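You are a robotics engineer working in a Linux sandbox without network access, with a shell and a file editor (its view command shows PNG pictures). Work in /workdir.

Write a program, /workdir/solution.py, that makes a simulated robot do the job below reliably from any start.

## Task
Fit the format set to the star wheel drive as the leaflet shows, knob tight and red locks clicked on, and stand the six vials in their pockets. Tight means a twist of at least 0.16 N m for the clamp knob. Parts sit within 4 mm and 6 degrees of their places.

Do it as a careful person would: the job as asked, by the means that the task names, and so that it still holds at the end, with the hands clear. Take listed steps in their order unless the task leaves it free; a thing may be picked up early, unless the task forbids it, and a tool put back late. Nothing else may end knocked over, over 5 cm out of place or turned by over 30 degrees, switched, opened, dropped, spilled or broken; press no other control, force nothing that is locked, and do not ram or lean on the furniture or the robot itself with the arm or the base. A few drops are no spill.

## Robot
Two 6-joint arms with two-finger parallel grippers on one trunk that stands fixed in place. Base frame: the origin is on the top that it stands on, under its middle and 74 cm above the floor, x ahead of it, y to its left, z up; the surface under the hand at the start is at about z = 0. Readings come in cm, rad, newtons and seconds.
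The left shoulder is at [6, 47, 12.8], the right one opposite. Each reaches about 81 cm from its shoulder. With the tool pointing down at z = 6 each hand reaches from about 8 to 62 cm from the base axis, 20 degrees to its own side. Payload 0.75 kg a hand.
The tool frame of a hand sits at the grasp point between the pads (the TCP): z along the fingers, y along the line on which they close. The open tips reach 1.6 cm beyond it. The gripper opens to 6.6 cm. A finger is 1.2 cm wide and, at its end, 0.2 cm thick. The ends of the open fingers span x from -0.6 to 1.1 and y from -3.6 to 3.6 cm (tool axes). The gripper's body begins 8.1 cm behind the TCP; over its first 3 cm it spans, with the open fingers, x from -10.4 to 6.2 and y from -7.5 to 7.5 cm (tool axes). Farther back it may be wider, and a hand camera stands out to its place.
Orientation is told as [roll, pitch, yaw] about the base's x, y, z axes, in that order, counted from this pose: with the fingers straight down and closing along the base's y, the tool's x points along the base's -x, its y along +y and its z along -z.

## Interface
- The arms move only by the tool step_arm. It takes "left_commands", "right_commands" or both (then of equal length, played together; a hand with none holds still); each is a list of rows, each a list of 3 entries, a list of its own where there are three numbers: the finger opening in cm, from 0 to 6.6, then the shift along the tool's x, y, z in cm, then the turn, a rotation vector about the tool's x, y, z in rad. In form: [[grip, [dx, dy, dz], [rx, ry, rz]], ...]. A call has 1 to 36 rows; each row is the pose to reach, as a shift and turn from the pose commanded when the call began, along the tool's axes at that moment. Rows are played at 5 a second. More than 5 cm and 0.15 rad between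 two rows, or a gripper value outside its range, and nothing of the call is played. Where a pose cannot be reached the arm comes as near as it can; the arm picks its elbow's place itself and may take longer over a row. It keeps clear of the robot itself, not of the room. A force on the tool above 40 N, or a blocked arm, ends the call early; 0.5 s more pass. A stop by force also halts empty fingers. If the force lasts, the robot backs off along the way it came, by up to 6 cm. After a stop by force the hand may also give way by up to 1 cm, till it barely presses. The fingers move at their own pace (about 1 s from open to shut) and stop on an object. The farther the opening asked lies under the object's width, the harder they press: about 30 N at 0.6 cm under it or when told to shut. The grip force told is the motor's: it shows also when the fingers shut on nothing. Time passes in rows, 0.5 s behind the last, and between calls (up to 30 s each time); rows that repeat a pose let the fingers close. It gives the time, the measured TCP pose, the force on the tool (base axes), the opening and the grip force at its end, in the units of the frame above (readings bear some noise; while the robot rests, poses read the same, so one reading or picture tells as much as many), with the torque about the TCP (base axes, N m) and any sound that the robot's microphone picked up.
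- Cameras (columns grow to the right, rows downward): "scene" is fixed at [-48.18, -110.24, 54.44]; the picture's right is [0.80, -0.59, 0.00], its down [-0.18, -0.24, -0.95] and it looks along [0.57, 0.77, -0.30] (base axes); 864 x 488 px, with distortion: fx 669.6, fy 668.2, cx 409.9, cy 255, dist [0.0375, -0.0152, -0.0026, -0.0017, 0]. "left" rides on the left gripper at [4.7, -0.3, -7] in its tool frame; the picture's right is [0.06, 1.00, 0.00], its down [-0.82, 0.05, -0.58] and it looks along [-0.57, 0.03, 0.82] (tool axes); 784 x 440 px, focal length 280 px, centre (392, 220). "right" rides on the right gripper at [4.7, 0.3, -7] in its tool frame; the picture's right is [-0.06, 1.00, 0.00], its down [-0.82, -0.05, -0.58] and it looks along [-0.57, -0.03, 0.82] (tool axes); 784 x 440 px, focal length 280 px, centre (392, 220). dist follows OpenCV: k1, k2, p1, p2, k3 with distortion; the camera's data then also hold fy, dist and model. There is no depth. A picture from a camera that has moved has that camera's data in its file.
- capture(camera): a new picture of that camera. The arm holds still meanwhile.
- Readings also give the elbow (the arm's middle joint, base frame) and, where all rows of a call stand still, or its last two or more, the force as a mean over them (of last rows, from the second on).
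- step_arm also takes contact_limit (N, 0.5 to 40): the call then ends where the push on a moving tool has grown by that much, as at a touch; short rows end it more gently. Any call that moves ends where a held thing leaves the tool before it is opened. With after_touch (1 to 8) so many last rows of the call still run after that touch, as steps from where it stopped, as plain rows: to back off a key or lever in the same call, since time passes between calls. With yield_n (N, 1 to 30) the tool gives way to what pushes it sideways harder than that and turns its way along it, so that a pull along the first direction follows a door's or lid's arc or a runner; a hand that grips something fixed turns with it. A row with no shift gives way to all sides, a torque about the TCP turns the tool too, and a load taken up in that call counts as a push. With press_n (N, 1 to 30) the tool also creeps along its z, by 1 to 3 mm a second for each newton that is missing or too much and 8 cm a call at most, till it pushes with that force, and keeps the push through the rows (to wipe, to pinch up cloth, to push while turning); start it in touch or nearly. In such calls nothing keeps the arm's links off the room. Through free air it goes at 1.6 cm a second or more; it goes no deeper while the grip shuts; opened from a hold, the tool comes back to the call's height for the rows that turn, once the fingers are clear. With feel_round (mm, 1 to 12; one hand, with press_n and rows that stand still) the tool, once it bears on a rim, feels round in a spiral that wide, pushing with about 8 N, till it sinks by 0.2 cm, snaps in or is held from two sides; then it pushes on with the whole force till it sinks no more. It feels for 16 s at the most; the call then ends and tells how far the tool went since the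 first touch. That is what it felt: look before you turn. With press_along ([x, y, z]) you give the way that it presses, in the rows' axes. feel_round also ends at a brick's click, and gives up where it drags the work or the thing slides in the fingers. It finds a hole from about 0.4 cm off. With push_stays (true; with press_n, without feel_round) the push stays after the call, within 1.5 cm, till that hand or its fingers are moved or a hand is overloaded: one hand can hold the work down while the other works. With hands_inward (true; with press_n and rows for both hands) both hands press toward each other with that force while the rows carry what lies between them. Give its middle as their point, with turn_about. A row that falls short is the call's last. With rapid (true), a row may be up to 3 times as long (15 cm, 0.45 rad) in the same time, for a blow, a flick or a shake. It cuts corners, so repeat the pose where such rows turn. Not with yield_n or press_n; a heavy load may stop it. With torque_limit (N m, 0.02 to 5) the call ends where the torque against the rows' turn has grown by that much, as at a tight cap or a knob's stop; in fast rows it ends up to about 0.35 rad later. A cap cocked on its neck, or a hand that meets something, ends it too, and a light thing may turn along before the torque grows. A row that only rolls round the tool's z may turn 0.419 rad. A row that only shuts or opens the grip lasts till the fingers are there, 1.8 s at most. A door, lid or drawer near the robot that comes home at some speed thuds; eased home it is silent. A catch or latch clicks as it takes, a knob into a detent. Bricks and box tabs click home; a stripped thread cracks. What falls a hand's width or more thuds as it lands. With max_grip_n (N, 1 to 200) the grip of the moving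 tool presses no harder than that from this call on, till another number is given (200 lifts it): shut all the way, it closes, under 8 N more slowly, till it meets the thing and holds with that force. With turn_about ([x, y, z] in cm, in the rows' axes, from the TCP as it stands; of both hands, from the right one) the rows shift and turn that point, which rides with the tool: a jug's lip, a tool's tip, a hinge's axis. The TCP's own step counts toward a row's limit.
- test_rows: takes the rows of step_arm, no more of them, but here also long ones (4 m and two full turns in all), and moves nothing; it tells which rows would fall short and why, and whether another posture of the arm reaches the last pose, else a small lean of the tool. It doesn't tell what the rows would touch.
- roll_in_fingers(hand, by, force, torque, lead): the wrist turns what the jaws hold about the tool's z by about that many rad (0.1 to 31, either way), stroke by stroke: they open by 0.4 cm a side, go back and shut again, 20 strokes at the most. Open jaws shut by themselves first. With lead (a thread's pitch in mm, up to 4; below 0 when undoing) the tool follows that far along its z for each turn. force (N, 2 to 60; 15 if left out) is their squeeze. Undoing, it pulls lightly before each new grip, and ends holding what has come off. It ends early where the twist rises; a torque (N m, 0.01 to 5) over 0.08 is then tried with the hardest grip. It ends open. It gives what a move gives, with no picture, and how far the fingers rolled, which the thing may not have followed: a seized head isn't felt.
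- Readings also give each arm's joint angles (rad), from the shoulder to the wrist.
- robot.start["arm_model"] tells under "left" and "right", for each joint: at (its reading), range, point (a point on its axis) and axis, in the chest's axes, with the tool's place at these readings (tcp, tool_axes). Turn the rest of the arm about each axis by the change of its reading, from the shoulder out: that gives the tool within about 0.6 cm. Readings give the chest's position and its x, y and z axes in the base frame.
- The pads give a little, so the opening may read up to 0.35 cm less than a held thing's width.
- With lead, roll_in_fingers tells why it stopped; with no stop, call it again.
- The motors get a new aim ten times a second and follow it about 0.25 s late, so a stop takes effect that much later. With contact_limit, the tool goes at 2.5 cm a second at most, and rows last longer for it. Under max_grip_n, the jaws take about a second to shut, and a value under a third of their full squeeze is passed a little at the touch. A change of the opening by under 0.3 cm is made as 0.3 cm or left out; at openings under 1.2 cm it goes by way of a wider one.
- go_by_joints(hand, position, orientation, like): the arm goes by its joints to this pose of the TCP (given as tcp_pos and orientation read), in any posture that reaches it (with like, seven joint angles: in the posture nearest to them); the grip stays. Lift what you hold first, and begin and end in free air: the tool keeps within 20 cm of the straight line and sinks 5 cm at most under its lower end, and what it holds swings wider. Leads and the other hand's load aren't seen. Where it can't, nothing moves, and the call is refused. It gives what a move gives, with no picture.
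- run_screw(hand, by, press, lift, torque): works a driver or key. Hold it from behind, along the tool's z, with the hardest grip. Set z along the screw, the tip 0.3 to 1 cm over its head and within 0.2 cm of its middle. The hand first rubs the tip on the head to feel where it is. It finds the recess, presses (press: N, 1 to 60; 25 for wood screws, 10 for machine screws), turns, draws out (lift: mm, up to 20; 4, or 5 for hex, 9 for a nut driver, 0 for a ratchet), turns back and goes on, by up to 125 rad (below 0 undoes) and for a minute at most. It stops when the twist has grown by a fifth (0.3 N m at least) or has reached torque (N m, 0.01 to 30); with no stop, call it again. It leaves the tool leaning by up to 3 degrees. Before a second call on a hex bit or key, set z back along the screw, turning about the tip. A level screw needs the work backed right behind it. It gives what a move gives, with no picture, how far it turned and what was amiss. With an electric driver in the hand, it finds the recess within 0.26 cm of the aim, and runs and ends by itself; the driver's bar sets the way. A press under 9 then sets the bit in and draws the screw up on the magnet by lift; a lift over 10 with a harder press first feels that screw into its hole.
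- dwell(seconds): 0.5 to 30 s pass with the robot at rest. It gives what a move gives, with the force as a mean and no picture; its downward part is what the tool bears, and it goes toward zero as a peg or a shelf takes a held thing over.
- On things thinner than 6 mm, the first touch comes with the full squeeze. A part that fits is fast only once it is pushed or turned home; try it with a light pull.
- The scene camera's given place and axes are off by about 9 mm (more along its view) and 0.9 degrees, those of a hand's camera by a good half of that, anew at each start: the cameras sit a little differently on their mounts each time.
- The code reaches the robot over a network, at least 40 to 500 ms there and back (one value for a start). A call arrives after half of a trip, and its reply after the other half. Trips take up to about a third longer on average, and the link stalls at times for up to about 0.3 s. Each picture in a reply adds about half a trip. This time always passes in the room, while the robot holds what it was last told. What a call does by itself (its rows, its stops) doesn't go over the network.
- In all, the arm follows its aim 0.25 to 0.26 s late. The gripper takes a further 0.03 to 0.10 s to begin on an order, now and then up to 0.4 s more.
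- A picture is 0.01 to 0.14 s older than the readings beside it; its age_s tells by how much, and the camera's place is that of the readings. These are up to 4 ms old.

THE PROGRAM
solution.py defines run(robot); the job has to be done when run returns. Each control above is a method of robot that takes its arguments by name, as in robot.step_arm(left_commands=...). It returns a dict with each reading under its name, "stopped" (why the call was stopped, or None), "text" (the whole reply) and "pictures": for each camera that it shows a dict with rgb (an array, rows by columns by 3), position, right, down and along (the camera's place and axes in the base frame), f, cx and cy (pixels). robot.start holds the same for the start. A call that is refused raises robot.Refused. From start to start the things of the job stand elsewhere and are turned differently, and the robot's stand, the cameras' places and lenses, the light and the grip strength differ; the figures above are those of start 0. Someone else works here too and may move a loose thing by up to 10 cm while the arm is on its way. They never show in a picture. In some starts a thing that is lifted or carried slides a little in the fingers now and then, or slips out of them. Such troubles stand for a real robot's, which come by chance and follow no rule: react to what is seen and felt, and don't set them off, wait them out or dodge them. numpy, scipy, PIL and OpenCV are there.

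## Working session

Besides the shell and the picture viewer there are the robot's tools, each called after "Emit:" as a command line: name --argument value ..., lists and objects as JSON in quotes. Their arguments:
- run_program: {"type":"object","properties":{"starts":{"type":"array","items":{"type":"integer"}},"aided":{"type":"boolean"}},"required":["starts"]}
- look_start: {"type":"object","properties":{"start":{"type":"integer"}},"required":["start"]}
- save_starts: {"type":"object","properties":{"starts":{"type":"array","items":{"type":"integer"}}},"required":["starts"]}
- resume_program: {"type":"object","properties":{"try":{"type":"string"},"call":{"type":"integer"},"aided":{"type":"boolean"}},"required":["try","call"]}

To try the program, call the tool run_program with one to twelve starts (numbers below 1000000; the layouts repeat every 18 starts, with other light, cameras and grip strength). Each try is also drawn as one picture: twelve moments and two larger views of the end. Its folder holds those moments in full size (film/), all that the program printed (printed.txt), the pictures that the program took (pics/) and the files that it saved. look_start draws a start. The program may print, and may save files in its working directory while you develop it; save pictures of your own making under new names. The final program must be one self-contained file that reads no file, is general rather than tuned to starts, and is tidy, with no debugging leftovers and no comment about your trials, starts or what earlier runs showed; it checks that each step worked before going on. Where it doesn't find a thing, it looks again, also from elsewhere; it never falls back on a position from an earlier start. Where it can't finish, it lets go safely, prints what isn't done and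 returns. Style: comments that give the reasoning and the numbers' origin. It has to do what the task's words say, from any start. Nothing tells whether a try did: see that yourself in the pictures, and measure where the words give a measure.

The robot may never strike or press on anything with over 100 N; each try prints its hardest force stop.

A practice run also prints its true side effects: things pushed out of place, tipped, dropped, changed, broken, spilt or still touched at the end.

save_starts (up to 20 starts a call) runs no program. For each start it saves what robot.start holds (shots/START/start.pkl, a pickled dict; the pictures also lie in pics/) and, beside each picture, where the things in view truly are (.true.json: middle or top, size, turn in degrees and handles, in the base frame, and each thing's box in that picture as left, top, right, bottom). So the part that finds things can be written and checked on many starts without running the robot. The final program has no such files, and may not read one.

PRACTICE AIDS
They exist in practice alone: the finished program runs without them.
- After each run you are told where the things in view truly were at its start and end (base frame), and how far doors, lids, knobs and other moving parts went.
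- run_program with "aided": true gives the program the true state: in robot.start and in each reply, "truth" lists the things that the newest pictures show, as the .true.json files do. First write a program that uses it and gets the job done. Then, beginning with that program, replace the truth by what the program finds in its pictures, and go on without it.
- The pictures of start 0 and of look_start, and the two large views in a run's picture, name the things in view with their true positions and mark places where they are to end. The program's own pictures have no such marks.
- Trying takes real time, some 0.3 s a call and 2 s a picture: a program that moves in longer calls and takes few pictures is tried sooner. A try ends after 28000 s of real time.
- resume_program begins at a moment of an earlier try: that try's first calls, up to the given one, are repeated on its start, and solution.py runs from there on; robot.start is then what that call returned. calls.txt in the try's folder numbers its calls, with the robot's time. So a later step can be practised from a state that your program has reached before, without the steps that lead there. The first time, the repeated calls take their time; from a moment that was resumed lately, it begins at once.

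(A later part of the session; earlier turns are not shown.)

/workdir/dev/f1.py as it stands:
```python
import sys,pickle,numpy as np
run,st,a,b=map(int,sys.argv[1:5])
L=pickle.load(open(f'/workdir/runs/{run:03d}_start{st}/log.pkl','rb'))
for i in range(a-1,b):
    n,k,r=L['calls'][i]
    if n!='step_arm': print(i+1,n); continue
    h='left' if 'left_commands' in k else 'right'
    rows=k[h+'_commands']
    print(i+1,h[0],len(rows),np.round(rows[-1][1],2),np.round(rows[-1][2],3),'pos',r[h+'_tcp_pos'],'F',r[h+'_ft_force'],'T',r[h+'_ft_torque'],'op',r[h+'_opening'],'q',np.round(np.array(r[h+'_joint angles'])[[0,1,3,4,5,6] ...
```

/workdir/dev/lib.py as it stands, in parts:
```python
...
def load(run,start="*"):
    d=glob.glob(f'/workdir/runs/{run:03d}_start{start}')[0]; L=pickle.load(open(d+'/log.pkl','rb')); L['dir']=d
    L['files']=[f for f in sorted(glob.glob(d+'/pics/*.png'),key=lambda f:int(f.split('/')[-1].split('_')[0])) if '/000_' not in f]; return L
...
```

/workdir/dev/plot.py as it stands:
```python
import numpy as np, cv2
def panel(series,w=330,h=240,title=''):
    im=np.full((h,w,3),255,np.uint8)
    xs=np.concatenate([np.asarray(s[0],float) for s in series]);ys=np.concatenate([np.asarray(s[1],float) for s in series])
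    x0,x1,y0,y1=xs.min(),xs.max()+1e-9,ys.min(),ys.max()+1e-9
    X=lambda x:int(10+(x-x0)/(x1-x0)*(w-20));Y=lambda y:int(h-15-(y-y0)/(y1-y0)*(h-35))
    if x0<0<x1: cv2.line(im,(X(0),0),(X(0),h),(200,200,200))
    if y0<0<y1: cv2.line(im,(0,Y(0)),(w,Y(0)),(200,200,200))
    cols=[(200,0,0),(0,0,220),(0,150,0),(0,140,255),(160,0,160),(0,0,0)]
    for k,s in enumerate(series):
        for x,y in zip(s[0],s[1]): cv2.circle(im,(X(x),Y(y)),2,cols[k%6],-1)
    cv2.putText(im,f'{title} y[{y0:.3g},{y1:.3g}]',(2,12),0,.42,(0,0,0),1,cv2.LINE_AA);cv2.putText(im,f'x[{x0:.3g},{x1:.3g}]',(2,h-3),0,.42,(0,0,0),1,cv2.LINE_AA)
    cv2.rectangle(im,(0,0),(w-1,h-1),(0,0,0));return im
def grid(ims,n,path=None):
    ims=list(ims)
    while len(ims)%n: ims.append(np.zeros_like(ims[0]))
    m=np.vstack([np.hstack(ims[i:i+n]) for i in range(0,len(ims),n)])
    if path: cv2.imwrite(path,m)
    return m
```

```bash
cd /workdir; grep -h -B3 "  click" runs/01[89]_start*/out.txt | grep -v "force on the tool" | grep -E "descend|click" | cut -c1-200 | paste - - | awk '{$1="";print}' | cut -c1-220 | head -70
```

```text
 from [0.7 -0.9 15.2 -0.3 -0.1 0.2] 4.78[-0.7 -0.1] end [-0.7 -0.1 5.8 0.2 0.0 0.1] click True 1 pushes 'snap' z 4.34
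 from [-0.5 0.5 15.3 -0.1 0.1 0.1] 4.89[-0.2 -0.3] 4.51 end [0.1 -0.2 3.1 0.1 0.2 -0.3] click True 1 pushes 'snap' z 4.29
 from [-1.6 -1.9 15.8 -0.0 0.0 -0.6] 4.68[-0.4 0.2] end [-0.4 0.2 4.8 -0.4 0.2 0.3] click True 1 pushes 'snap' z 4.46
 from [-0.7 0.6 14.1 -0.3 0.3 -0.3] 4.62[-0.2 -0.6] end [-0.2 -0.6 4.2 -0.1 0.0 0.4] click True 1 pushes 'snap' z 4.48
 from [-0.2 0.8 13.0 0.3 0.1 -0.0] 4.68[0.2 -0.5] end [0.2 -0.5 4.8 -0.2 -0.3 0.2] click True 1 pushes 'snap' z 4.24
 from [0.8 0.4 17.1 -0.1 -0.3 -0.1] 4.90[-0.1 0.1] 4.28 end [0.1 -0.1 0.8 -0.0 -0.1 0.0] click True 0 pushes 'snap' z 4.20
 from [1.0 -0.6 17.1 0.2 -0.1 0.1] 4.85[-0.2 0.4] 4.34 end [-0.6 0.4 1.4 0.2 -0.1 0.3] click True 0 pushes 'snap' z 4.46
 from [0.2 -0.8 10.5 -0.1 0.4 0.1] 4.56[0.2 0.3] end [0.2 0.3 3.6 0.1 -0.2 -0.1] click True 1 pushes 'snap' z 4.33
 from [-0.5 0.7 13.1 0.1 0.1 -0.4] 4.54[0.3 0.4] end [0.3 0.4 3.4 -0.0 -0.0 0.1] click True 1 pushes 'snap' z 4.34
 from [-1.3 1.2 15.1 0.3 -0.2 0.3] 4.72[0.4 -1.0] end [0.4 -1.0 5.2 0.1 0.3 -0.5] click True 2 pushes 'snap' z 4.27
 from [0.5 1.6 16.0 0.1 -0.3 0.0] 4.70[0.0 0.2] end [0.0 0.2 5.0 0.0 0.3 0.1] click True 2 pushes 'snap' z 4.42
 from [-1.5 0.1 14.5 0.0 0.3 -0.0] 4.89[-1.1 1.0] 4.35 end [-1.2 1.1 1.5 0.4 -0.0 0.1] click True 1 pushes 'snap' z 4.26
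 from [-1.7 -1.6 12.9 0.1 0.1 -0.1] 5.45[0.1 -3.0] R4.33[-0.4 0.8] 4.21 end [-0.2 0.4 0.1 -0.1 -0.3 0.1] click True 0 pushes 'snap' z 4.25
 from [-1.4 -0.4 14.8 0.3 0.2 -0.2] 4.75[0.9 -0.9] 4.21 end [1.0 -0.7 0.1 -0.3 -0.2 -0.1] click True 0 pushes 'snap' z 4.23
 from [-2.5 -0.2 13.5 -0.4 0.2 0.3] 4.51[-0.7 0.6] 4.26 end [-0.6 0.0 0.6 -0.1 0.1 0.0] click True 0 pushes 'snap' z 4.36
 from [0.7 -0.4 15.7 -0.1 0.3 -0.2] 4.62[0.3 -0.6] 4.29 end [0.2 -0.0 0.9 0.4 -0.4 -0.1] click True 0 pushes 'snap' z 4.28
 from [0.5 -0.7 16.3 0.1 0.2 0.1] 4.79[-0.5 0.5] 4.33 end [0.2 0.7 1.3 -0.3 -0.5 0.0] click True 0 pushes 'snap' z 4.32
 from [-1.0 -1.2 13.1 0.2 0.2 0.1] 4.53[-0.2 0.1] 4.25 end [0.2 -0.2 0.5 -0.5 -0.4 -0.0] click True 0 pushes 'snap' z 4.43
 from [0.1 -2.0 13.4 -0.3 0.2 0.1] 4.35[-0.4 0.5] 4.27 end [-0.6 -0.0 0.7 -0.1 0.2 0.2] click True 0 pushes 'snap' z 4.35
 from [0.1 -1.4 12.4 -0.2 0.2 0.2] 4.42[0.5 0.5] 4.30 end [1.0 1.2 1.0 -0.0 -0.4 0.0] click True 1 pushes 'snap' z 4.12
 from [-2.2 1.3 13.2 0.2 0.3 -0.1] 4.82[0.4 -0.1] 4.36 4.37 end [0.8 -1.0 1.7 0.1 0.0 0.1] click True 3 pushes 'snap' z 4.24
 from [1.1 -1.3 13.7 -0.3 0.3 0.3] 5.12[0.1 -0.0] R4.53[-0.4 -0.5] 4.21 end [-0.0 -0.1 0.1 0.5 -0.4 0.2] click True 0 pushes 'snap' z 4.22
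 from [-0.3 -2.1 13.6 -0.2 0.2 0.2] 4.55[-0.0 0.8] 4.30 end [-0.2 0.4 1.0 -0.3 -0.1 -0.3] click True 0 pushes 'snap' z 4.41
 from [-1.6 1.9 15.3 0.1 0.2 -0.1] 5.54[-0.9 3.2] R4.47[0.1 -0.5] 4.29 end [0.4 0.1 0.9 0.1 -0.0 0.2] click True 0 pushes 'snap' z 4.26
 from [-0.5 0.6 13.1 0.3 0.2 0.2] 4.56[-0.2 0.7] 4.32 end [0.3 0.2 1.2 -0.4 -0.3 0.2] click True 0 pushes 'snap' z 4.26
 from [-0.9 -0.1 14.1 -0.0 -0.0 0.0] 4.63[0.1 -0.3] 4.25 end [0.7 -0.3 0.5 -0.3 -0.0 0.2] click True 0 pushes 'snap' z 4.43
 from [-1.4 -2.0 14.4 -0.0 0.4 -0.3] 4.50[-0.9 0.2] 4.34 end [-0.8 -0.0 1.4 -0.1 -0.0 0.2] click True 0 pushes 'snap' z 4.37
 from [-0.6 1.2 13.8 0.2 0.0 0.2] 4.53[0.2 -0.0] 4.32 end [0.5 -0.5 1.2 0.1 -0.4 -0.5] click True 0 pushes 'snap' z 4.28
 from [-1.2 -1.8 15.2 -0.1 0.1 0.1] 4.79[0.5 0.6] 4.29 end [0.4 0.0 0.9 -0.6 -0.2 -0.2] click True 0 pushes 'snap' z 4.34
 from [-0.4 -0.2 13.4 -0.1 -0.0 0.0] 4.64[-0.4 -0.4] 4.35 end [-0.3 0.2 1.5 0.1 -0.2 0.1] click True 0 pushes 'snap' z 4.39
 from [-0.7 -0.1 13.6 -0.2 0.3 -0.2] 4.73[0.8 0.5] 4.25 end [0.5 -0.1 0.5 0.2 -0.1 0.2] click True 0 pushes 'snap' z 4.24
 from [-0.3 0.3 13.8 -0.2 -0.3 -0.0] 4.43[-0.5 1.4] 4.28 end [-0.2 0.9 0.8 0.1 -0.1 -0.1] click True 0 pushes 'snap' z 4.27
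 from [-0.2 -2.0 15.8 -0.1 -0.3 -0.3] 4.78[0.7 -0.2] 4.27 end [0.7 -0.5 0.7 -0.4 -0.2 0.1] click True 0 pushes 'snap' z 4.48
 from [-0.9 -0.3 15.4 0.1 0.4 0.0] 4.78[-0.3 0.9] 4.29 end [-0.2 0.4 0.9 -0.1 -0.0 0.1] click True 0 pushes 'snap' z 4.37
 from [0.6 -1.9 13.5 -0.3 0.1 -0.0] 5.43[1.0 -0.8] R4.31[-0.1 -0.7] 4.19 end [0.4 -0.2 -0.1 -0.0 -0.4 0.2] click True 0 pushes 'snap' z 4.16
 from [-2.6 -0.4 13.8 -0.3 0.4 0.2] 4.63[0.3 0.2] 4.29 end [0.4 0.7 0.9 0.4 -0.2 0.2] click True 0 pushes 'snap' z 4.28
 from [-1.4 0.3 15.4 -0.3 -0.0 0.2] 4.78[-0.2 -0.1] 4.30 end [-0.6 -0.2 1.0 0.3 0.1 -0.0] click True 0 pushes 'snap' z 4.27
 from [-0.2 -0.7 16.4 -0.1 0.1 -0.3] 4.74[0.2 -0.1] 4.36 end [-0.3 -0.1 1.6 0.4 0.1 0.2] click True 0 pushes 'snap' z 4.37
 from [-0.5 1.8 14.9 -0.1 -0.3 0.3] 5.59[0.3 2.9] R4.77[0.3 -0.2] 4.35 end [0.3 0.5 1.5 0.2 0.2 -0.3] click True 0 pushes 'snap' z 4.28
 from [-0.9 -0.4 12.9 0.1 0.2 -0.0] 4.54[0.6 -0.2] 4.22 end [0.6 -0.5 0.2 -0.3 -0.1 -0.0] click True 0 pushes 'snap' z 4.23
 False 11 pushes '' z 4.13 click False 11 pushes '' z 4.10
 False 11 pushes '' z 3.77 click False 11 pushes '' z 3.74
 False 11 pushes '' z 3.96 click False 11 pushes '' z 4.31
 from [0.4 -0.5 1.4 0.0 -0.3 -0.3] 4.19[0.3 -0.7] end [0.3 -0.7 -0.1 -0.1 -0.3 -0.3] click True 0 pushes 'snap' z 4.23
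 from [-0.3 0.2 13.9 0.3 0.1 -0.0] 4.19[0.8 -0.4] 4.18 end [0.8 -0.6 -0.2 -0.1 -0.2 -0.1] click True 0 pushes 'snap' z 4.28
 False 11 pushes '' z 3.65 click False 11 pushes '' z 3.82
 False 11 pushes '' z 4.25 click False 11 pushes '' z 4.07
 False 11 pushes '' z 4.07 descend from [-0.9 2.0 13.0 0.3 0.3 -0.3] 4.34[-0.1 -0.3] 4.23 end [0.5 -0.4 0.3 -0.3 -0.4 0.3]
 True 0 pushes 'snap' z 4.25 descend from [1.0 -0.4 13.3 -0.1 -0.2 0.3] 4.84[0.8 0.0] 4.32 4.32 end [0.8 0.8 1.2 0.4 -0.5 0.0]
 True 1 pushes 'snap' z 4.22 descend from [-0.7 0.4 16.4 -0.3 -0.4 0.2] 4.77[-0.1 -0.1] 4.31 end [0.6 -0.0 1.1 0.2 -0.1 -0.0]
 True 0 pushes 'snap' z 4.38 descend from [-0.1 -0.2 15.8 -0.1 0.2 -0.1] 4.57[0.4 -0.8] 4.37 end [1.0 0.1 1.7 0.4 -0.5 0.0]
 True 1 pushes 'snap' z 4.29
```

```bash
cd /workdir/dev; cat > f2.py <<'E'
import sys,pickle,numpy as np
run,st,a,b=map(int,sys.argv[1:5]); key=sys.argv[5]
L=pickle.load(open(f'/workdir/runs/{run:03d}_start{st}/log.pkl','rb'))
for i in range(a-1,b):
    n,k,r=L['calls'][i]
    if r.get('truth') and n=='capture':
        print(i+1,[ {k:v for k,v in t.items() if k not in('box','size','handles')} for t in r['truth'] if any(x in str(t.get('name')) for x in key.split(','))])
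E
python3 - <<'E'
import pickle
L=pickle.load(open('/workdir/runs/019_start6/log.pkl','rb'))
for i in (328,329,330,335): 
    r=L['calls'][i][2]; print(i+1, r.get('text')[:900]); print()
print(L['calls'][329][2]['truth'])
E
cat ../runs/019_start6/printed.txt | head -20
```

```text
329 time_s: 834.8
left_tcp_pos: [33.22, 4.23, 5.96]
left_orientation: [0.063, -0.126, -0.838]
left_ft_force: [3.6, -5.8, 12.3]
left_ft_torque: [0.29, 0.1, 0.01]
left_opening: 2.06
left_grip_force: 31.2
left_joint angles: [1.038, 0.527, 0.0, 1.384, -0.096, 1.122, 0.239]
left_elbow: [16.3, 29.6, 35.78]
right_tcp_pos: [32.15, -45.96, 25.7]
right_orientation: [0.084, -0.002, -0.049]
right_ft_force: [1.9, -1.4, 0.3]
right_ft_torque: [-0.03, -0.03, -0.02]
right_opening: 6.58
right_grip_force: 0.0
right_joint angles: [-0.024, -0.321, 0.0, 1.812, 0.084, 1.649, 0.03]
right_elbow: [2.21, -46.87, 43.1]
left joints allow a turn about the tool's z of: [3.316, -2.793]
chest position: [-0.03, 0.0, 12.8]
chest axes: [[1.0, 0.0, 0.0001], [0.0, 1.0, 0.0], [-0.0001, 0.0, 1.0]]

330 taken

331 time_s: 837.1
left_tcp_pos: [33.27, 4.27, 5.91]
left_orientation: [0.061, -0.126, -0.836]
left_ft_force: [8.3, -11.1, 13.1]
left_ft_torque: [0.25, 0.08, 0.08]
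left_opening: 2.06
left_grip_force: 30.9
left_joint angles: [1.037, 0.527, 0.0, 1.388, -0.094, 1.121, 0.241]
left_elbow: [16.3, 29.6, 35.78]
right_tcp_pos: [32.14, -45.96, 25.71]
right_orientation: [0.084, -0.002, -0.049]
right_ft_force: [2.3, 0.7, 0.7]
right_ft_torque: [0.0, 0.0, -0.01]
right_opening: 6.58
right_grip_force: 0.1
right_joint angles: [-0.024, -0.323, 0.0, 1.812, 0.084, 1.649, 0.03]
right_elbow: [2.21, -46.87, 43.1]
left joints allow a turn about the tool's z of: [3.316, -2.793]
chest position: [-0.03, 0.0, 12.8]
chest axes: [[1.0, 0.0, 0.0001], [0.0, 1.0, 0.0], [-0.0001, 0.0, 1.0]]

336 time_s: 844.7
left_tcp_pos: [33.17, 4.33, 5.77]
left_orientation: [0.054, -0.124, -0.834]
left_ft_force: [3.1, -6.4, 3.2]
left_ft_torque: [0.33, 0.16, 0.07]
left_opening: 2.06
left_grip_force: 30.8
left_joint angles: [1.035, 0.524, 0.0, 1.396, -0.087, 1.112, 0.237]
left_elbow: [16.3, 29.71, 35.78]
right_tcp_pos: [32.13, -45.95, 25.73]
right_orientation: [0.084, -0.002, -0.049]
right_ft_force: [-1.1, 0.4, -1.1]
right_ft_torque: [-0.03, -0.17, 0.0]
right_opening: 6.58
right_grip_force: 0.2
right_joint angles: [-0.024, -0.323, 0.0, 1.812, 0.084, 1.649, 0.03]
right_elbow: [2.1, -46.89, 43.12]
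left joints allow a turn about the tool's z of: [3.316, -2.793]
chest position: [-0.03, 0.0, 12.8]
chest axes: [[1.0, 0.0, 0.0], [0.0, 1.0, 0.0], [0.0, 0.0, 1.0]]
stops so far: 1, the hardest at 40 N
stopped in row 3 (left hand): the force on the tool passed its limit at 40 N (the readings are from afte

[{'name': 'bronze thrust ring', 'centre': [38.0, -4.1, 1.6], 'size': [4.4, 4.4, 0.8], 'yaw': 7.0, 'tilt': 0, 'foot_top_z': [1.2, 2.0]}, {'name': 'thick steel washer', 'centre': [38.0, -3.9, 6.8], 'size': [3.8, 3.8, 0.8], 'yaw': -83.0, 'tilt': 0, 'foot_top_z': [6.4, 7.2]}, {'name': 'star wheel', 'centre': [38.0, -4.0, 5.3], 'size': [13.2, 13.2, 2.2], 'yaw': 180.0, 'tilt': 0, 'foot_top_z': [4.2, 6.4]}, {'name': 'star wheel', 'centre': [38.0, -4.0, 3.1], 'size': [13.2, 13.2, 2.2], 'yaw': -90.0, 'tilt': 0, 'foot_top_z': [2.0, 4.2]}, {'name': 'curved guide', 'centre': [38.0, 3.5, 3.5], 'size': [6.1, 17.7, 1.4], 'yaw': 90.0, 'tilt': 0, 'foot_top_z': [2.8, 4.2]}, {'name': 'curved guide', 'centre': [38.0, -11.5, 3.5], 'size': [6.1, 17.7, 1.4], 'yaw': -90.0, 'tilt': 0, 'foot_top_z': [2.8, 4.2]}, {'name': 'test vial', 'centre': [18.3, -30.4, 3.9], 'size': [3.0, 3.0, 7.8], 'yaw': 1.0, 'tilt': 0, 'foot_top_z': [0.0, 7.8]}, {'name': 'test vial', 'centre': [38.5, -40.7, 3.9], 'size': [3.0, 3.0, 7.8], 'yaw': -70.0, 'tilt': 0, 'foot_top_z': [0.0, 7.8]}, {'name': 'test vial', 'centre': [7.6, -17.9, 3.9], 'size': [3.0, 3.0, 7.8], 'yaw': 152.0, 'tilt': 0, 'foot_top_z': [0.0, 7.8]}, {'name': 'test vial', 'centre': [32.2, -41.2, 3.9], 'size': [3.0, 3.0, 7.8], 'yaw': 6.0, 'tilt': 0, 'foot_top_z': [0.0, 7.8]}, {'name': 'test vial', 'centre': [50.7, -41.2, 3.9], 'size': [3.0, 3.0, 7.8], 'yaw': 37.0, 'tilt': 0, 'foot_top_z': [0.0, 7.8]}, {'name': 'clamp knob', 'centre': [38.0, -4.0, 8.9], 'size':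 [4.2, 4.2, 3.2], 'yaw': 163.0, 'tilt': 0, 'foot_top_z': [7.3, 10.5]}, {'name': 'quick lock', 'centre': [24.4, -14.5, 1.1], 'size': [2.2, 2.2, 2.2], 'yaw': -116.0, 'tilt': 0, 'foot_top_z': [0.0, 2.2]}, {'name': 'quick lock', 'centre': [43.8, 3.4, 5.3], 'size': [2.2, 2.2, 2.2], 'yaw': -26.0, 'tilt': 0, 'foot_top_z': [4.2, 6.4]}, {'name': 'quick lock', 'centre': [32.2, 3.4, 5.3], 'size': [2.2, 2.2, 2.2], 'yaw': -7.0, 'tilt': 0, 'foot_top_z': [4.2, 6.4]}, {'name': 'quick lock', 'centre': [14.7, -19.7, 1.1], 'size': [2.2, 2.2, 2.2], 'yaw': 100.0, 'tilt': 0, 'foot_top_z': [0.0, 2.2]}]
real 1892 s; cpu 253 calls 435 pics 87
```

```bash
cd /workdir/dev; python3 f1.py 19 7 306 338 | cut -c1-190; python3 - <<'E'
import pickle
L=pickle.load(open('/workdir/runs/019_start7/log.pkl','rb'))
for i in range(305,340):
    n,k,r=L['calls'][i]
    if n=='capture': print(i+1,[(t['centre'],t['yaw'],t['tilt']) for t in r['truth'] if 'lock' in t['name'] and t['centre'][2]>3])
E
sed -n 72,86p ../runs/019_start7/out.txt | cut -c1-200
```

```text
306 l 17 [-13.44  16.46  -5.51] [-0.074 -0.013 -0.509] pos [44.02, 3.79, 8.73] F [2.5, -1.3, 5.3] T [0.28, 0.29, 0.0] op 2.06 q [ 0.85  0.73  0.93 -0.    1.32  0.38]  
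307 capture
308 l 2 [ 0.53 -0.68  1.09] [-0.025 -0.005  0.019] pos [43.43, 3.24, 7.53] F [2.0, -1.7, 4.6] T [0.17, 0.3, 0.02] op 2.06 q [ 0.87  0.74  0.95 -0.03  1.3   0.4 ]  
309 l 4 [-0.02  0.68  1.  ] [-0.007 -0.005 -0.006] pos [43.52, 3.25, 7.26] F [7.6, -12.6, 15.5] T [0.35, 0.3, 0.02] op 2.04 q [ 0.87  0.74  0.97 -0.03  1.26  0.39]  
310 l 18 [ 0.52 -0.01  0.31] [-0.002  0.03  -0.001] pos [43.64, 3.53, 6.11] F [7.6, -9.5, 1.6] T [-0.3, -0.15, 0.08] op 1.96 q [ 0.87  0.75  0.99 -0.03  1.25  0.4 ]  
311 l 2 [-0.37 -0.01  0.56] [ 0.002 -0.03   0.001] pos [43.65, 3.52, 6.07] F [8.1, -13.3, 12.5] T [0.27, 0.42, 0.02] op 1.96 q [ 0.87  0.74  1.   -0.03  1.24  0.4 ]  
312 capture
313 l 3 [ 0.94 -0.01  1.1 ] [-0.001  0.041 -0.001] pos [43.64, 3.53, 6.05] F [8.3, -9.3, 15.5] T [0.05, -0.1, -0.04] op 1.96 q [ 0.87  0.74  1.01 -0.03  1.22  0.4 ]  
314 l 3 [ 0.51 -0.08  0.51] [ 0.001  0.024 -0.002] pos [43.64, 3.55, 6.05] F [3.4, -3.7, 12.0] T [-0.28, -0.48, -0.03] op 1.96 q [ 0.86  0.74  1.01 -0.02  1.23  0.4 ]  
315 l 3 [ 0.41 -0.13  0.55] [-0.002  0.016  0.002] pos [43.62, 3.56, 6.04] F [18.8, -17.6, 19.5] T [0.15, -0.28, -0.06] op 1.94 q [ 0.86  0.74  1.01 -0.02  1.23  0.4 ]  
316 l 3 [0.31 0.02 0.53] [-0.001  0.015  0.001] pos [43.6, 3.56, 6.08] F [3.0, -4.7, 2.7] T [0.31, 0.25, 0.03] op 1.94 q [ 0.86  0.74  1.01 -0.02  1.22  0.4 ]  STOP
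317 l 4 [2.35 0.18 3.51] [-0.022  0.108  0.   ] pos [43.6, 3.58, 6.03] F [3.8, -1.3, 14.0] T [-0.23, -0.55, -0.07] op 1.94 q [ 0.86  0.74  1.01 -0.01  1.23  0.4 ]  
318 l 3 [ 0.79 -0.01  1.24] [-0.006  0.034  0.001] pos [43.62, 3.57, 6.05] F [3.6, -4.0, 2.3] T [0.29, 0.28, 0.03] op 1.94 q [ 0.86  0.74  1.01 -0.01  1.23  0.39]  STOP
319 l 5 [3.07 0.28 4.48] [-0.034  0.133 -0.001] pos [43.59, 3.59, 6.01] F [8.7, -6.9, 22.1] T [-0.18, -0.65, -0.05] op 1.94 q [ 0.86  0.74  1.01 -0.01  1.23  0.4 ]  
320 l 3 [ 0.77 -0.    1.22] [-0.007  0.034 -0.   ] pos [43.57, 3.59, 6.0] F [13.6, -9.1, 29.0] T [-0.18, -0.75, -0.09] op 1.94 q [ 0.86  0.74  1.01 -0.01  1.23  0.4 ]  
321 l 3 [0.3  0.03 0.52] [-0.001  0.015 -0.002] pos [43.58, 3.6, 6.05] F [3.2, -5.7, 4.6] T [0.39, 0.19, -0.03] op 1.94 q [ 0.86  0.74  1.01 -0.    1.23  0.4 ]  STOP
322 l 6 [4.12 0.44 5.89] [-0.042  0.175 -0.001] pos [43.59, 3.6, 6.06] F [4.1, -3.9, 2.4] T [0.35, 0.24, 0.02] op 1.94 q [0.86 0.74 1.01 0.   1.23 0.39]  STOP
323 l 6 [4.5  0.52 6.34] [-0.049  0.189 -0.003] pos [43.57, 3.61, 6.06] F [3.1, -4.3, 3.7] T [0.38, 0.19, 0.02] op 1.94 q [0.86 0.74 1.01 0.   1.23 0.4 ]  STOP
324 l 2 [-0.  0.  0.] [ 0. -0.  0.] pos [43.58, 3.6, 6.07] F [2.3, -2.6, 1.1] T [0.23, 0.08, 0.02] op 1.94 q [0.86 0.74 1.01 0.   1.23 0.4 ]  
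325 l 1 [-0.  0.  0.] [ 0. -0.  0.] pos [43.58, 3.65, 6.08] F [4.5, -4.1, 1.7] T [0.0, 0.13, 0.05] op 3.33 q [ 0.86  0.74  1.01 -0.    1.23  0.4 ]  
326 l 8 [-0.08 -0.68 -9.91] [ 0.017 -0.031  0.007] pos [42.27, 4.33, 14.01] F [1.6, 0.0, -7.0] T [-0.33, -0.16, -0.04] op 3.33 q [0.87 0.64 0.92 0.   1.42 0.4 ]  
327 l 1 [-0. -0.  0.] [ 0. -0.  0.] pos [42.3, 4.34, 14.24] F [1.5, -0.4, -7.1] T [-0.34, -0.15, -0.02] op 6.6 q [0.87 0.64 0.91 0.   1.43 0.4 ]  
328 capture
329 l 3 [1.4  0.32 0.62] [-0.02  -0.178  0.007] pos [41.28, 5.12, 13.6] F [12.7, -16.6, 1.5] T [0.24, 0.33, 0.06] op 6.6 q [ 0.91  0.47  1.25 -0.11  1.1   0.47]  
330 capture
331 l 8 [-0.2   0.43  9.28] [-0.008  0.007 -0.005] pos [44.01, 3.44, 6.89] F [-11.0, 12.5, 1.3] T [0.31, 0.19, 0.06] op 3.3 q [ 0.88  0.62  1.23 -0.11  0.95  0.48]  
332 l 1 [0. 0. 0.] [-0.  0. -0.] pos [44.11, 3.42, 6.92] F [-3.7, 4.8, 2.6] T [0.25, 0.31, 0.06] op 2.02 q [ 0.88  0.62  1.23 -0.12  0.95  0.48]  
333 l 2 [0.74 0.22 0.87] [-0.002  0.015 -0.007] pos [44.11, 3.4, 6.78] F [4.4, -6.9, 13.4] T [0.45, 0.2, -0.03] op 2.02 q [ 0.88  0.62  1.24 -0.12  0.94  0.48] snap 
334 capture
335 l 2 [-0.18 -0.08 -0.35] [ 0.002 -0.005  0.005] pos [44.11, 3.41, 6.78] F [4.5, -9.1, 12.6] T [0.47, 0.23, 0.08] op 2.02 q [ 0.88  0.62  1.24 -0.12  0.94  0.48]  
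336 l 1 [-0.  0.  0.] [-0. -0.  0.] pos [44.1, 3.46, 6.67] F [-3.7, 4.1, 2.6] T [-0.2, -0.21, -0.04] op 3.32 q [ 0.88  0.62  1.24 -0.11  0.93  0.47]  
337 l 8 [-0.19 -0.47 -9.75] [ 0.016 -0.023  0.009] pos [41.36, 4.99, 13.71] F [12.2, -14.2, 1.2] T [-0.33, -0.14, -0.02] op 3.32 q [ 0.9   0.46  1.27 -0.1   1.08  0.47]  
338 l 1 [0. 0. 0.] [-0.  0. -0.] pos [41.27, 5.06, 13.73] F [9.6, -11.2, -1.7] T [-0.25, -0.27, -0.05] op 6.6 q [ 0.9   0.46  1.27 -0.1   1.08  0.47]  
307 [([44.1, 3.7, 8.0], -110.0, 1)]
312 [([43.7, 3.4, 5.4], -99.0, 6)]
328 [([43.7, 3.4, 5.5], -98.0, 0)]
330 [([43.7, 3.4, 5.5], -98.0, 0)]
334 [([43.8, 3.4, 5.3], -98.0, 0)]
339 [([43.8, 3.4, 5.3], -98.0, 0)]
  hold p71 q0.66 0.66 [-1.3 0.1 -0.9 -0.8 -5.9 -0.0] open 1.96 z 4.35
   [call 316 step_arm stopped: stopped in row 3 (left hand): the force on the tool passed its limit at 40 N (the readings are from after the stop); the commanded pose is now the measured one ]
   [call 318 step_arm stopped: stopped in row 3 (left hand): the force on the tool passed its limit at 40 N (the readings are from after the stop); the commanded pose is now the measured one ]
   [call 321 step_arm stopped: stopped in row 3 (left hand): the force on the tool passed its limit at 43 N (the readings are from after the stop); the commanded pose is now the measured one ]
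   [call 322 step_arm stopped: stopped in row 5 (left hand): the force on the tool passed its limit at 40 N (the readings are from after the stop); the commanded pose is now the measured one ]
   [call 323 step_arm stopped: stopped in row 6 (left hand): the force on the tool passed its limit at 42 N (the readings are from after the stop); the commanded pose is now the measured one ]
  click False 11 pushes '' z 4.31
  seen p72  q0.77 n93 [0.1 -0.2 1.4 0.1 -0.3 -0.3]
lock: it isn't fast
 take c328 p73 lock l tilt 20 cost 10 at [43.8 3.4 4.3] to [43.8 3.4 4.2] seen [0.3 -0.3 -0.0 -0.0 -0.0 -0.0] down [3.3 -1.8 5.7] open 2.02
  descend from [0.4 -0.5 1.4 0.0 -0.3 -0.3] 4.19[0.3 -0.7] end [0.3 -0.7 -0.1 -0.1 -0.3 -0.3]
  hold p74 q0.74 0.74 [-0.7 0.2 -0.2 -0.3 0.7 0.2] open 2.02 z 4.23
  click True 0 pushes 'snap' z 4.23
  seen p75  q0.81 n91 [0.7 -0.5 0.3 -0.0 -0.3 -0.1]
== lock call 339 t754
```

```bash
cd /workdir/dev; python3 - <<'E'
import pickle
for st,a,b in ((6,326,436),(7,360,470)):
    L=pickle.load(open(f'/workdir/runs/019_start{st}/log.pkl','rb'))
    print(st)
    for i in range(a,min(b,len(L['calls']))):
        n,k,r=L['calls'][i]
        if n=='capture': print(i+1,[(t['centre'],t['yaw'],t['tilt'],t['foot_top_z'][0]) for t in r['truth'] if 'lock' in t['name'] and t['centre'][2]>3][-3:])
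E
python3 f1.py 19 7 360 370 | cut -c1-190; grep -n "heard\|snap" ../runs/019_start6/calls.txt | head
```

```text
6
330 [([43.8, 3.4, 5.3], -26.0, 0, 4.2), ([32.2, 3.4, 5.3], -7.0, 0, 4.2)]
346 [([43.8, 3.4, 5.3], -26.0, 0, 4.2), ([32.2, 3.4, 5.3], -16.0, 0, 4.2)]
348 [([43.8, 3.4, 5.3], -26.0, 0, 4.2), ([32.2, 3.4, 5.3], -16.0, 0, 4.2)]
352 [([43.8, 3.4, 5.3], -26.0, 0, 4.2), ([32.2, 3.4, 5.3], -19.0, 0, 4.2)]
368 [([43.8, 3.4, 5.3], -26.0, 0, 4.2), ([32.2, 3.4, 5.3], -22.0, 0, 4.2)]
370 [([43.8, 3.4, 5.3], -26.0, 0, 4.2), ([32.2, 3.4, 5.3], -22.0, 0, 4.2)]
374 [([43.8, 3.4, 5.3], -26.0, 0, 4.2), ([32.2, 3.4, 5.3], 3.0, 0, 4.2)]
390 [([43.8, 3.4, 5.3], -26.0, 0, 4.2), ([32.2, 3.4, 5.3], 8.0, 0, 4.2)]
392 [([43.8, 3.4, 5.3], -26.0, 0, 4.2), ([32.2, 3.4, 5.3], 8.0, 0, 4.2)]
396 [([43.8, 3.4, 5.3], -26.0, 0, 4.2), ([32.2, 3.4, 5.3], 37.0, 0, 4.2)]
412 [([43.8, 3.4, 5.3], -26.0, 0, 4.2), ([32.2, 3.4, 5.3], 48.0, 0, 4.2)]
414 [([43.8, 3.4, 5.3], -26.0, 0, 4.2), ([32.2, 3.4, 5.3], 48.0, 0, 4.2)]
418 [([43.8, 3.4, 5.3], -26.0, 0, 4.2), ([32.2, 3.4, 5.3], 70.0, 0, 4.2)]
434 [([43.8, 3.4, 5.3], -26.0, 0, 4.2), ([32.2, 3.4, 5.3], 81.0, 0, 4.2)]
7
361 [([32.0, -11.4, 7.7], -125.0, 1, 6.6), ([43.8, 3.4, 5.3], -98.0, 0, 4.2)]
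366 [([32.3, -11.3, 5.4], -118.0, 1, 4.3), ([43.8, 3.4, 5.3], -98.0, 0, 4.2)]
382 [([32.2, -11.4, 5.3], -113.0, 0, 4.2), ([43.8, 3.4, 5.3], -98.0, 0, 4.2)]
384 [([32.2, -11.4, 5.3], -113.0, 0, 4.2), ([43.8, 3.4, 5.3], -98.0, 0, 4.2)]
388 [([32.2, -11.4, 5.3], -113.0, 0, 4.2), ([43.8, 3.4, 5.3], -98.0, 0, 4.2)]
404 [([32.2, -11.4, 5.3], -113.0, 0, 4.2), ([43.8, 3.4, 5.3], -98.0, 0, 4.2)]
406 [([32.2, -11.4, 5.3], -113.0, 0, 4.2), ([43.8, 3.4, 5.3], -98.0, 0, 4.2)]
410 [([32.2, -11.4, 5.3], -141.0, 0, 4.2), ([43.8, 3.4, 5.3], -98.0, 0, 4.2)]
426 [([32.2, -11.4, 5.3], -141.0, 0, 4.2), ([43.8, 3.4, 5.3], -98.0, 0, 4.2)]
428 [([32.2, -11.4, 5.3], -141.0, 0, 4.2), ([43.8, 3.4, 5.3], -98.0, 0, 4.2)]
432 [([32.2, -11.4, 5.3], -144.0, 0, 4.2), ([43.8, 3.4, 5.3], -98.0, 0, 4.2)]
448 [([32.2, -11.4, 5.3], -142.0, 0, 4.2), ([43.8, 3.4, 5.3], -98.0, 0, 4.2)]
450 [([32.2, -11.4, 5.3], -142.0, 0, 4.2), ([43.8, 3.4, 5.3], -98.0, 0, 4.2)]
454 [([32.2, -11.4, 5.3], -117.0, 0, 4.2), ([43.8, 3.4, 5.3], -98.0, 0, 4.2)]
470 [([32.2, -11.4, 5.3], -114.0, 0, 4.2), ([43.8, 3.4, 5.3], -98.0, 0, 4.2)]
360 r 14 [ -0.76 -11.36  -7.59] [-0.022 -0.012 -0.203] pos [32.05, -11.59, 9.38] F [0.3, 1.9, 6.2] T [-0.27, 0.3, 0.02] op 2.07 q [0.88 0.35 1.55 0.12 1.26 0.13]  
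361 capture
362 r 2 [-0.51 -0.31  0.91] [ 0.009 -0.005 -0.003] pos [32.52, -11.55, 8.24] F [-3.1, -4.4, 3.0] T [-0.26, 0.34, 0.01] op 2.07 q [0.88 0.38 1.55 0.12 1.24 0.13]  
363 r 4 [0.14 0.28 1.08] [0.003 0.002 0.004] pos [32.62, -11.24, 8.0] F [4.6, 3.3, 13.7] T [-0.4, 0.25, 0.1] op 2.06 q [0.88 0.38 1.56 0.11 1.21 0.13]  
364 r 18 [ 0.28 -0.04 -0.1 ] [-0.002  0.018 -0.001] pos [32.25, -11.54, 7.13] F [1.7, 1.1, 1.7] T [0.19, -0.3, 0.04] op 2.02 q [0.88 0.39 1.57 0.12 1.22 0.13]  
365 r 3 [-0.38 -0.2   0.85] [-0.003 -0.018  0.003] pos [32.26, -11.5, 6.95] F [-1.0, -4.2, 14.8] T [-0.42, 0.49, 0.05] op 2.02 q [0.88 0.39 1.57 0.12 1.2  0.14]  
366 capture
367 r 3 [ 0.52 -0.06  0.53] [0.009 0.028 0.001] pos [32.28, -11.54, 6.85] F [2.9, 1.9, 17.7] T [-0.34, 0.26, 0.1] op 2.02 q [0.88 0.39 1.58 0.12 1.2  0.14]  
368 r 3 [ 0.14 -0.05  0.44] [0.002 0.009 0.   ] pos [32.26, -11.55, 6.8] F [6.3, 4.6, 21.9] T [-0.47, 0.16, 0.14] op 2.02 q [0.88 0.39 1.58 0.11 1.2  0.14]  
369 r 3 [ 0.13 -0.08  0.38] [0.002 0.009 0.001] pos [32.27, -11.59, 6.67] F [5.0, 6.4, 23.0] T [-0.41, 0.19, 0.04] op 1.97 q [0.88 0.39 1.59 0.11 1.19 0.14]  
370 r 3 [ 0.25 -0.08  0.46] [0.003 0.015 0.001] pos [32.26, -11.59, 6.66] F [5.4, 3.9, 21.1] T [-0.31, 0.01, 0.1] op 1.96 q [0.88 0.39 1.59 0.11 1.19 0.14]  
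```

```bash
cd /workdir/dev; cat lib.py | head -70; cat mkres.py | cut -c1-200 | head -30; cat ../src/i_travel.py
```

```text
import glob,pickle,time,json
exec(''.join(open(f).read() for f in sorted(glob.glob('/workdir/src/[a-y]_*.py'))))
from plot import *
np.set_printoptions(precision=3,suppress=True,linewidth=170)
def campose(p):
    R=np.array([p['right'],p['down'],p['along']]).T; u,s,vt=np.linalg.svd(R); return pose(p['position'],u@vt)
def overlay(v,items,z=2,crop=None,size=None):
    im=cv2.resize(v.rgb[:,:,::-1],None,fx=z,fy=z,interpolation=cv2.INTER_CUBIC)
    for k,(model,X) in enumerate(items):
        E=visible_edges(model,X,v.eye); uv=v.project(apply(X,E[:,:3]))
        for p in uv[v.shows(uv)]: cv2.circle(im,tuple(np.round((p+.5)*z-.5).astype(int).tolist()),1,[(0,255,255),(255,0,255),(0,255,0)][k%3],-1)
    if crop is not None:
        c=v.project(crop)*z; w,h=size; im=cv2.getRectSubPix(im,(w,h),(float(c[0]),float(c[1])))
    return im
def load(run,start="*"):
    d=glob.glob(f'/workdir/runs/{run:03d}_start{start}')[0]; L=pickle.load(open(d+'/log.pkl','rb')); L['dir']=d
    L['files']=[f for f in sorted(glob.glob(d+'/pics/*.png'),key=lambda f:int(f.split('/')[-1].split('_')[0])) if '/000_' not in f]; return L
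def getview(L,i,camera=None):
    m=L['views'][i]; rgb=cv2.imread(L['files'][m['pic']])[:,:,::-1]
    p=L['calls'][m['call']-1][2]['pictures'][m['hand']]; v=View(dict(rgb=rgb,f=p['f'],cx=p['cx'],cy=p['cy']),m['camera']); v.block_fingers(m['tool'],m['opening']); v.tool=m['tool']; v.meta=m
    if camera is not None: v.camera=camera
    return v

class Fake:
    def __init__(s,start): s.start=start

def restore(L,k):
    """a Job as at snapshot k"""
    job=Job(Fake(L['start'])); S=L['snap'][k]; job.calibration.place=S['place']; b=job.bench; b.board,b.leaflet=S['board'],S['leaflet']
    for t,(n,X,lost,fitted) in zip(b.things,S['things']): t.X,t.lost,t.fitted=X,lost,fitted
    job.seats=seats_on(b.drive)
    for s,(X,i) in zip(job.seats,S['seats']): s.X=X; s.thing=None if i is None else b.things[i]
    for a,(e,g,lag,grip,bi) in zip(job.arms,S['arms']): a.errors,a.grey,a.lag,a.grip,a.biases=e,g,lag,grip,list(bi)
    job.out=job.arms[S['out']=='right']; at(job,L,S['call']); return job
def at(job,L,call):
    r=next(c[2] for c in L['calls'][call-1::-1] if 'time_s' in c[2])
    for a in job.arms: a.read(r)
# usage: mkres.py run start  -> prints RESUME = {...} for probes that begin in the middle of a try
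import sys,base64
from lib import *
L=load(int(sys.argv[1]),sys.argv[2]); S=L['start']
d=dict(arm_model=S['arm_model'],cal=L['cal'],snap=L.get('snap'))
print('import pickle,base64\nRESUME=pickle.loads(base64.b64decode(%r))'%base64.b64encode(pickle.dumps(d)).decode())
# ---------------------------------------------------------------- getting about

SAFE_HEIGHT = 11.5   # a cm over the fitted knob, the highest thing but the leaflet


def carried_points(arm):
    """The points of the hand and of what it holds."""
    points = hand_points(round(min(max(arm.opening, arm.grip), OPEN), 1))
    if arm.load:
        skin = apply(arm.hold, arm.load.kind.skin)
        points = np.vstack([points, np.c_[skin, np.zeros(len(skin))]])
    return points


def aloft(arm, T, floor, radius=np.inf):
    """T raised until all that the hand carries is above floor, and drawn in to radius from the waist.

    Where the arm couldn't hold the tool like that, it is tipped about the TCP.
    """
    out = (T[:3, 3] - arm.shoulder) * [1, 1, 0]
    pull = out * min(radius / norm(out) - 1, 0)
    points = carried_points(arm)[:, :3]
    for tip in sorted(np.arange(-0.8, 0.81, 0.1), key=abs):
        U = nudge(T, np.r_[pull, tip * np.cross(out, UP) / norm(out)])
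        U = lifted(U, max(floor - apply(U, points)[:, 2].min(), 0))
        if arm.reaches(U, 58.8):
            return U
    return None


def way_to(arm, bodies, goal, rise=0.0):
    """Joints for a clear way to goal: rise cm straight up, then over everything, and down. None if there is none."""
    points = carried_points(arm)
    # A joint that was left at the end of its range comes off it first.
    begin = lifted(arm.tool_at(np.clip(arm.q, arm.limits[:, 0] + 0.15, arm.limits[:, 1] - 0.15)), rise)
    up = arm.line(arm.tool, begin) + [arm.joints_for(begin)] if rise else []

    def is_clear(path, room):
        return all(arm.elbow_is_clear(q, 1.0) and (clearances(bodies, arm.tool_at(q), points) > room).all() for q in path)

    def room_at(T, wanted):
        """Where the hand begins or ends too near to something, it is enough that it comes no nearer."""
        return np.minimum(clearances(bodies, T, points) - 0.15, wanted)

    step = gap(goal, begin)
    if (norm(step[:2]) < 8 and norm(step[3:]) < 0.6
            and is_clear(arm.line(begin, goal, 1.0), room_at(begin, room_at(goal, 0.1)))):
        return up + arm.line(begin, goal, 1.5)
    for floor, radius in [(SAFE_HEIGHT + extra, r) for extra in (0, 6, 12) for r in (np.inf, 50, 42, 33)]:
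        stops = [aloft(arm, begin, floor), aloft(arm, begin, floor, radius), aloft(arm, goal, floor, radius), aloft(arm, goal, floor)]
        if any(T is None for T in stops):
            continue
        joints = [arm.joints_for(T) for T in stops]
        over = [q for a, b in zip(joints, joints[1:]) if norm(a - b) > 0.001 for q in arm.swing(a, b)]
        climb, descent = arm.line(begin, stops[0], 3.0), arm.line(stops[3], goal, 3.0)
        if (is_clear(over, room_at(stops[0], room_at(stops[3], 0.6)))
                and is_clear(climb, room_at(begin, 0)) and is_clear(descent, room_at(goal, 0))):
            return up + climb + over + descent
    return None


def viewpoint(arm, target, distance, yaw, tilt, row=110):
    """The tool's pose for a picture that shows target in that row of its middle column."""
    R = tool_turn(yaw, tilt)
    ray = R @ arm.mount()[:3, :3] @ np.array([0, (row - 220) / 280, 1])
    return pose(np.asarray(target) - ray / norm(ray) * distance - R @ arm.mount()[:3, 3], R)


def stand_off(arm, bodies, T, floor):
    """A pose 8 cm back along the fingers, or else straight up, and above floor: from there the camera sees what lies at T."""
    for back in (T @ pose([0, 0, -8]), lifted(T, 8)):
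        raised = aloft(arm, back, floor)
        if raised is not None and clearances(bodies, raised, hand_points(OPEN)).min() > 0:
            return raised
    return lifted(T, 5)


class Lookout:
    """Chooses high viewpoints from which given spots on the table can be seen well."""

    def __init__(self, bench, samples):
        """samples holds a view of each arm with open fingers: it tells which pixels they cover."""
        self.bench = bench
        spots = np.array([[x, y, 1] for x in np.arange(-14, 80, 2.5) for y in np.arange(-66, 68, 2.5)])
        room = np.min([prism.distance(apply(body.back, spots)) for body in bench.fixtures()[1:] for prism in body.prisms], 0)
        self.spots = spots[bench.on_table(spots, 1) & (room > 1)]
        self.outlooks = [(view.arm, T, self.covered(view, T @ view.arm.mount()))
                         for view in samples for T in self.poses(view.arm)]

    def poses(self, arm):
        bodies = self.bench.fixtures()
        for bearing in -arm.side * np.arange(-0.25, 1.8, 0.25):
            for radius, height in ((20, 24), (30, 24), (38, 24), (45, 20)):
                for turn in np.arange(-2.4, 2.5, 0.8):
                    for tilt in (0, 0.35):
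                        T = pose([*arm.shoulder[:2] + polar(radius, bearing)[0], height], tool_turn(bearing + turn, tilt))
                        if arm.reaches(T) and clearances(bodies, T, hand_points(OPEN)).min() > 2.5:
                            yield T

    def covered(self, view, camera):
        """The spots that a camera sees with 2 cm around them, steeply, and at 6 pixels a cm or more."""
        view = copy.copy(view)
        view.camera = camera
        to = self.spots - view.eye
        good = (norm(to, axis=1) < 46) & (-to[:, 2] > 0.62 * norm(to, axis=1))
        for margin in ([2, 0, 0], [-2, 0, 0], [0, 2, 0], [0, -2, 0]):
            good &= view.shows(view.project(self.spots + margin))
        good[good] = self.bench.in_sight(self.spots[good], view.eye)
        return good

    def plan(self, wanted, most, earlier=()):
        """Up to most outlooks that see the most of the wanted spots, in an order with short ways.

        They keep 8 cm from the earlier views, so that what was hidden there comes into sight.
        """
        fresh = [o for o in self.outlooks if all(norm(o[1][:3, 3] - view.tool[:3, 3]) > 8 for view in earlier)]
        left, chosen = wanted.copy(), []
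        while fresh and len(chosen) < most:
            # Of equal ones, the nearest to the spots is the best.
            arm, T, covered = max(fresh, key=lambda o: (1 - norm(self.spots[left & o[2]] - o[1][:3, 3], axis=1) / 150).sum())
            if (left & covered).sum() < max(1, wanted.sum() // 200):
                break
            chosen.append((arm, T))
            left &= ~covered
        return sorted(chosen, key=lambda c: (c[0].side, c[0].side * c[0].joints_for(c[1])[0]))
```

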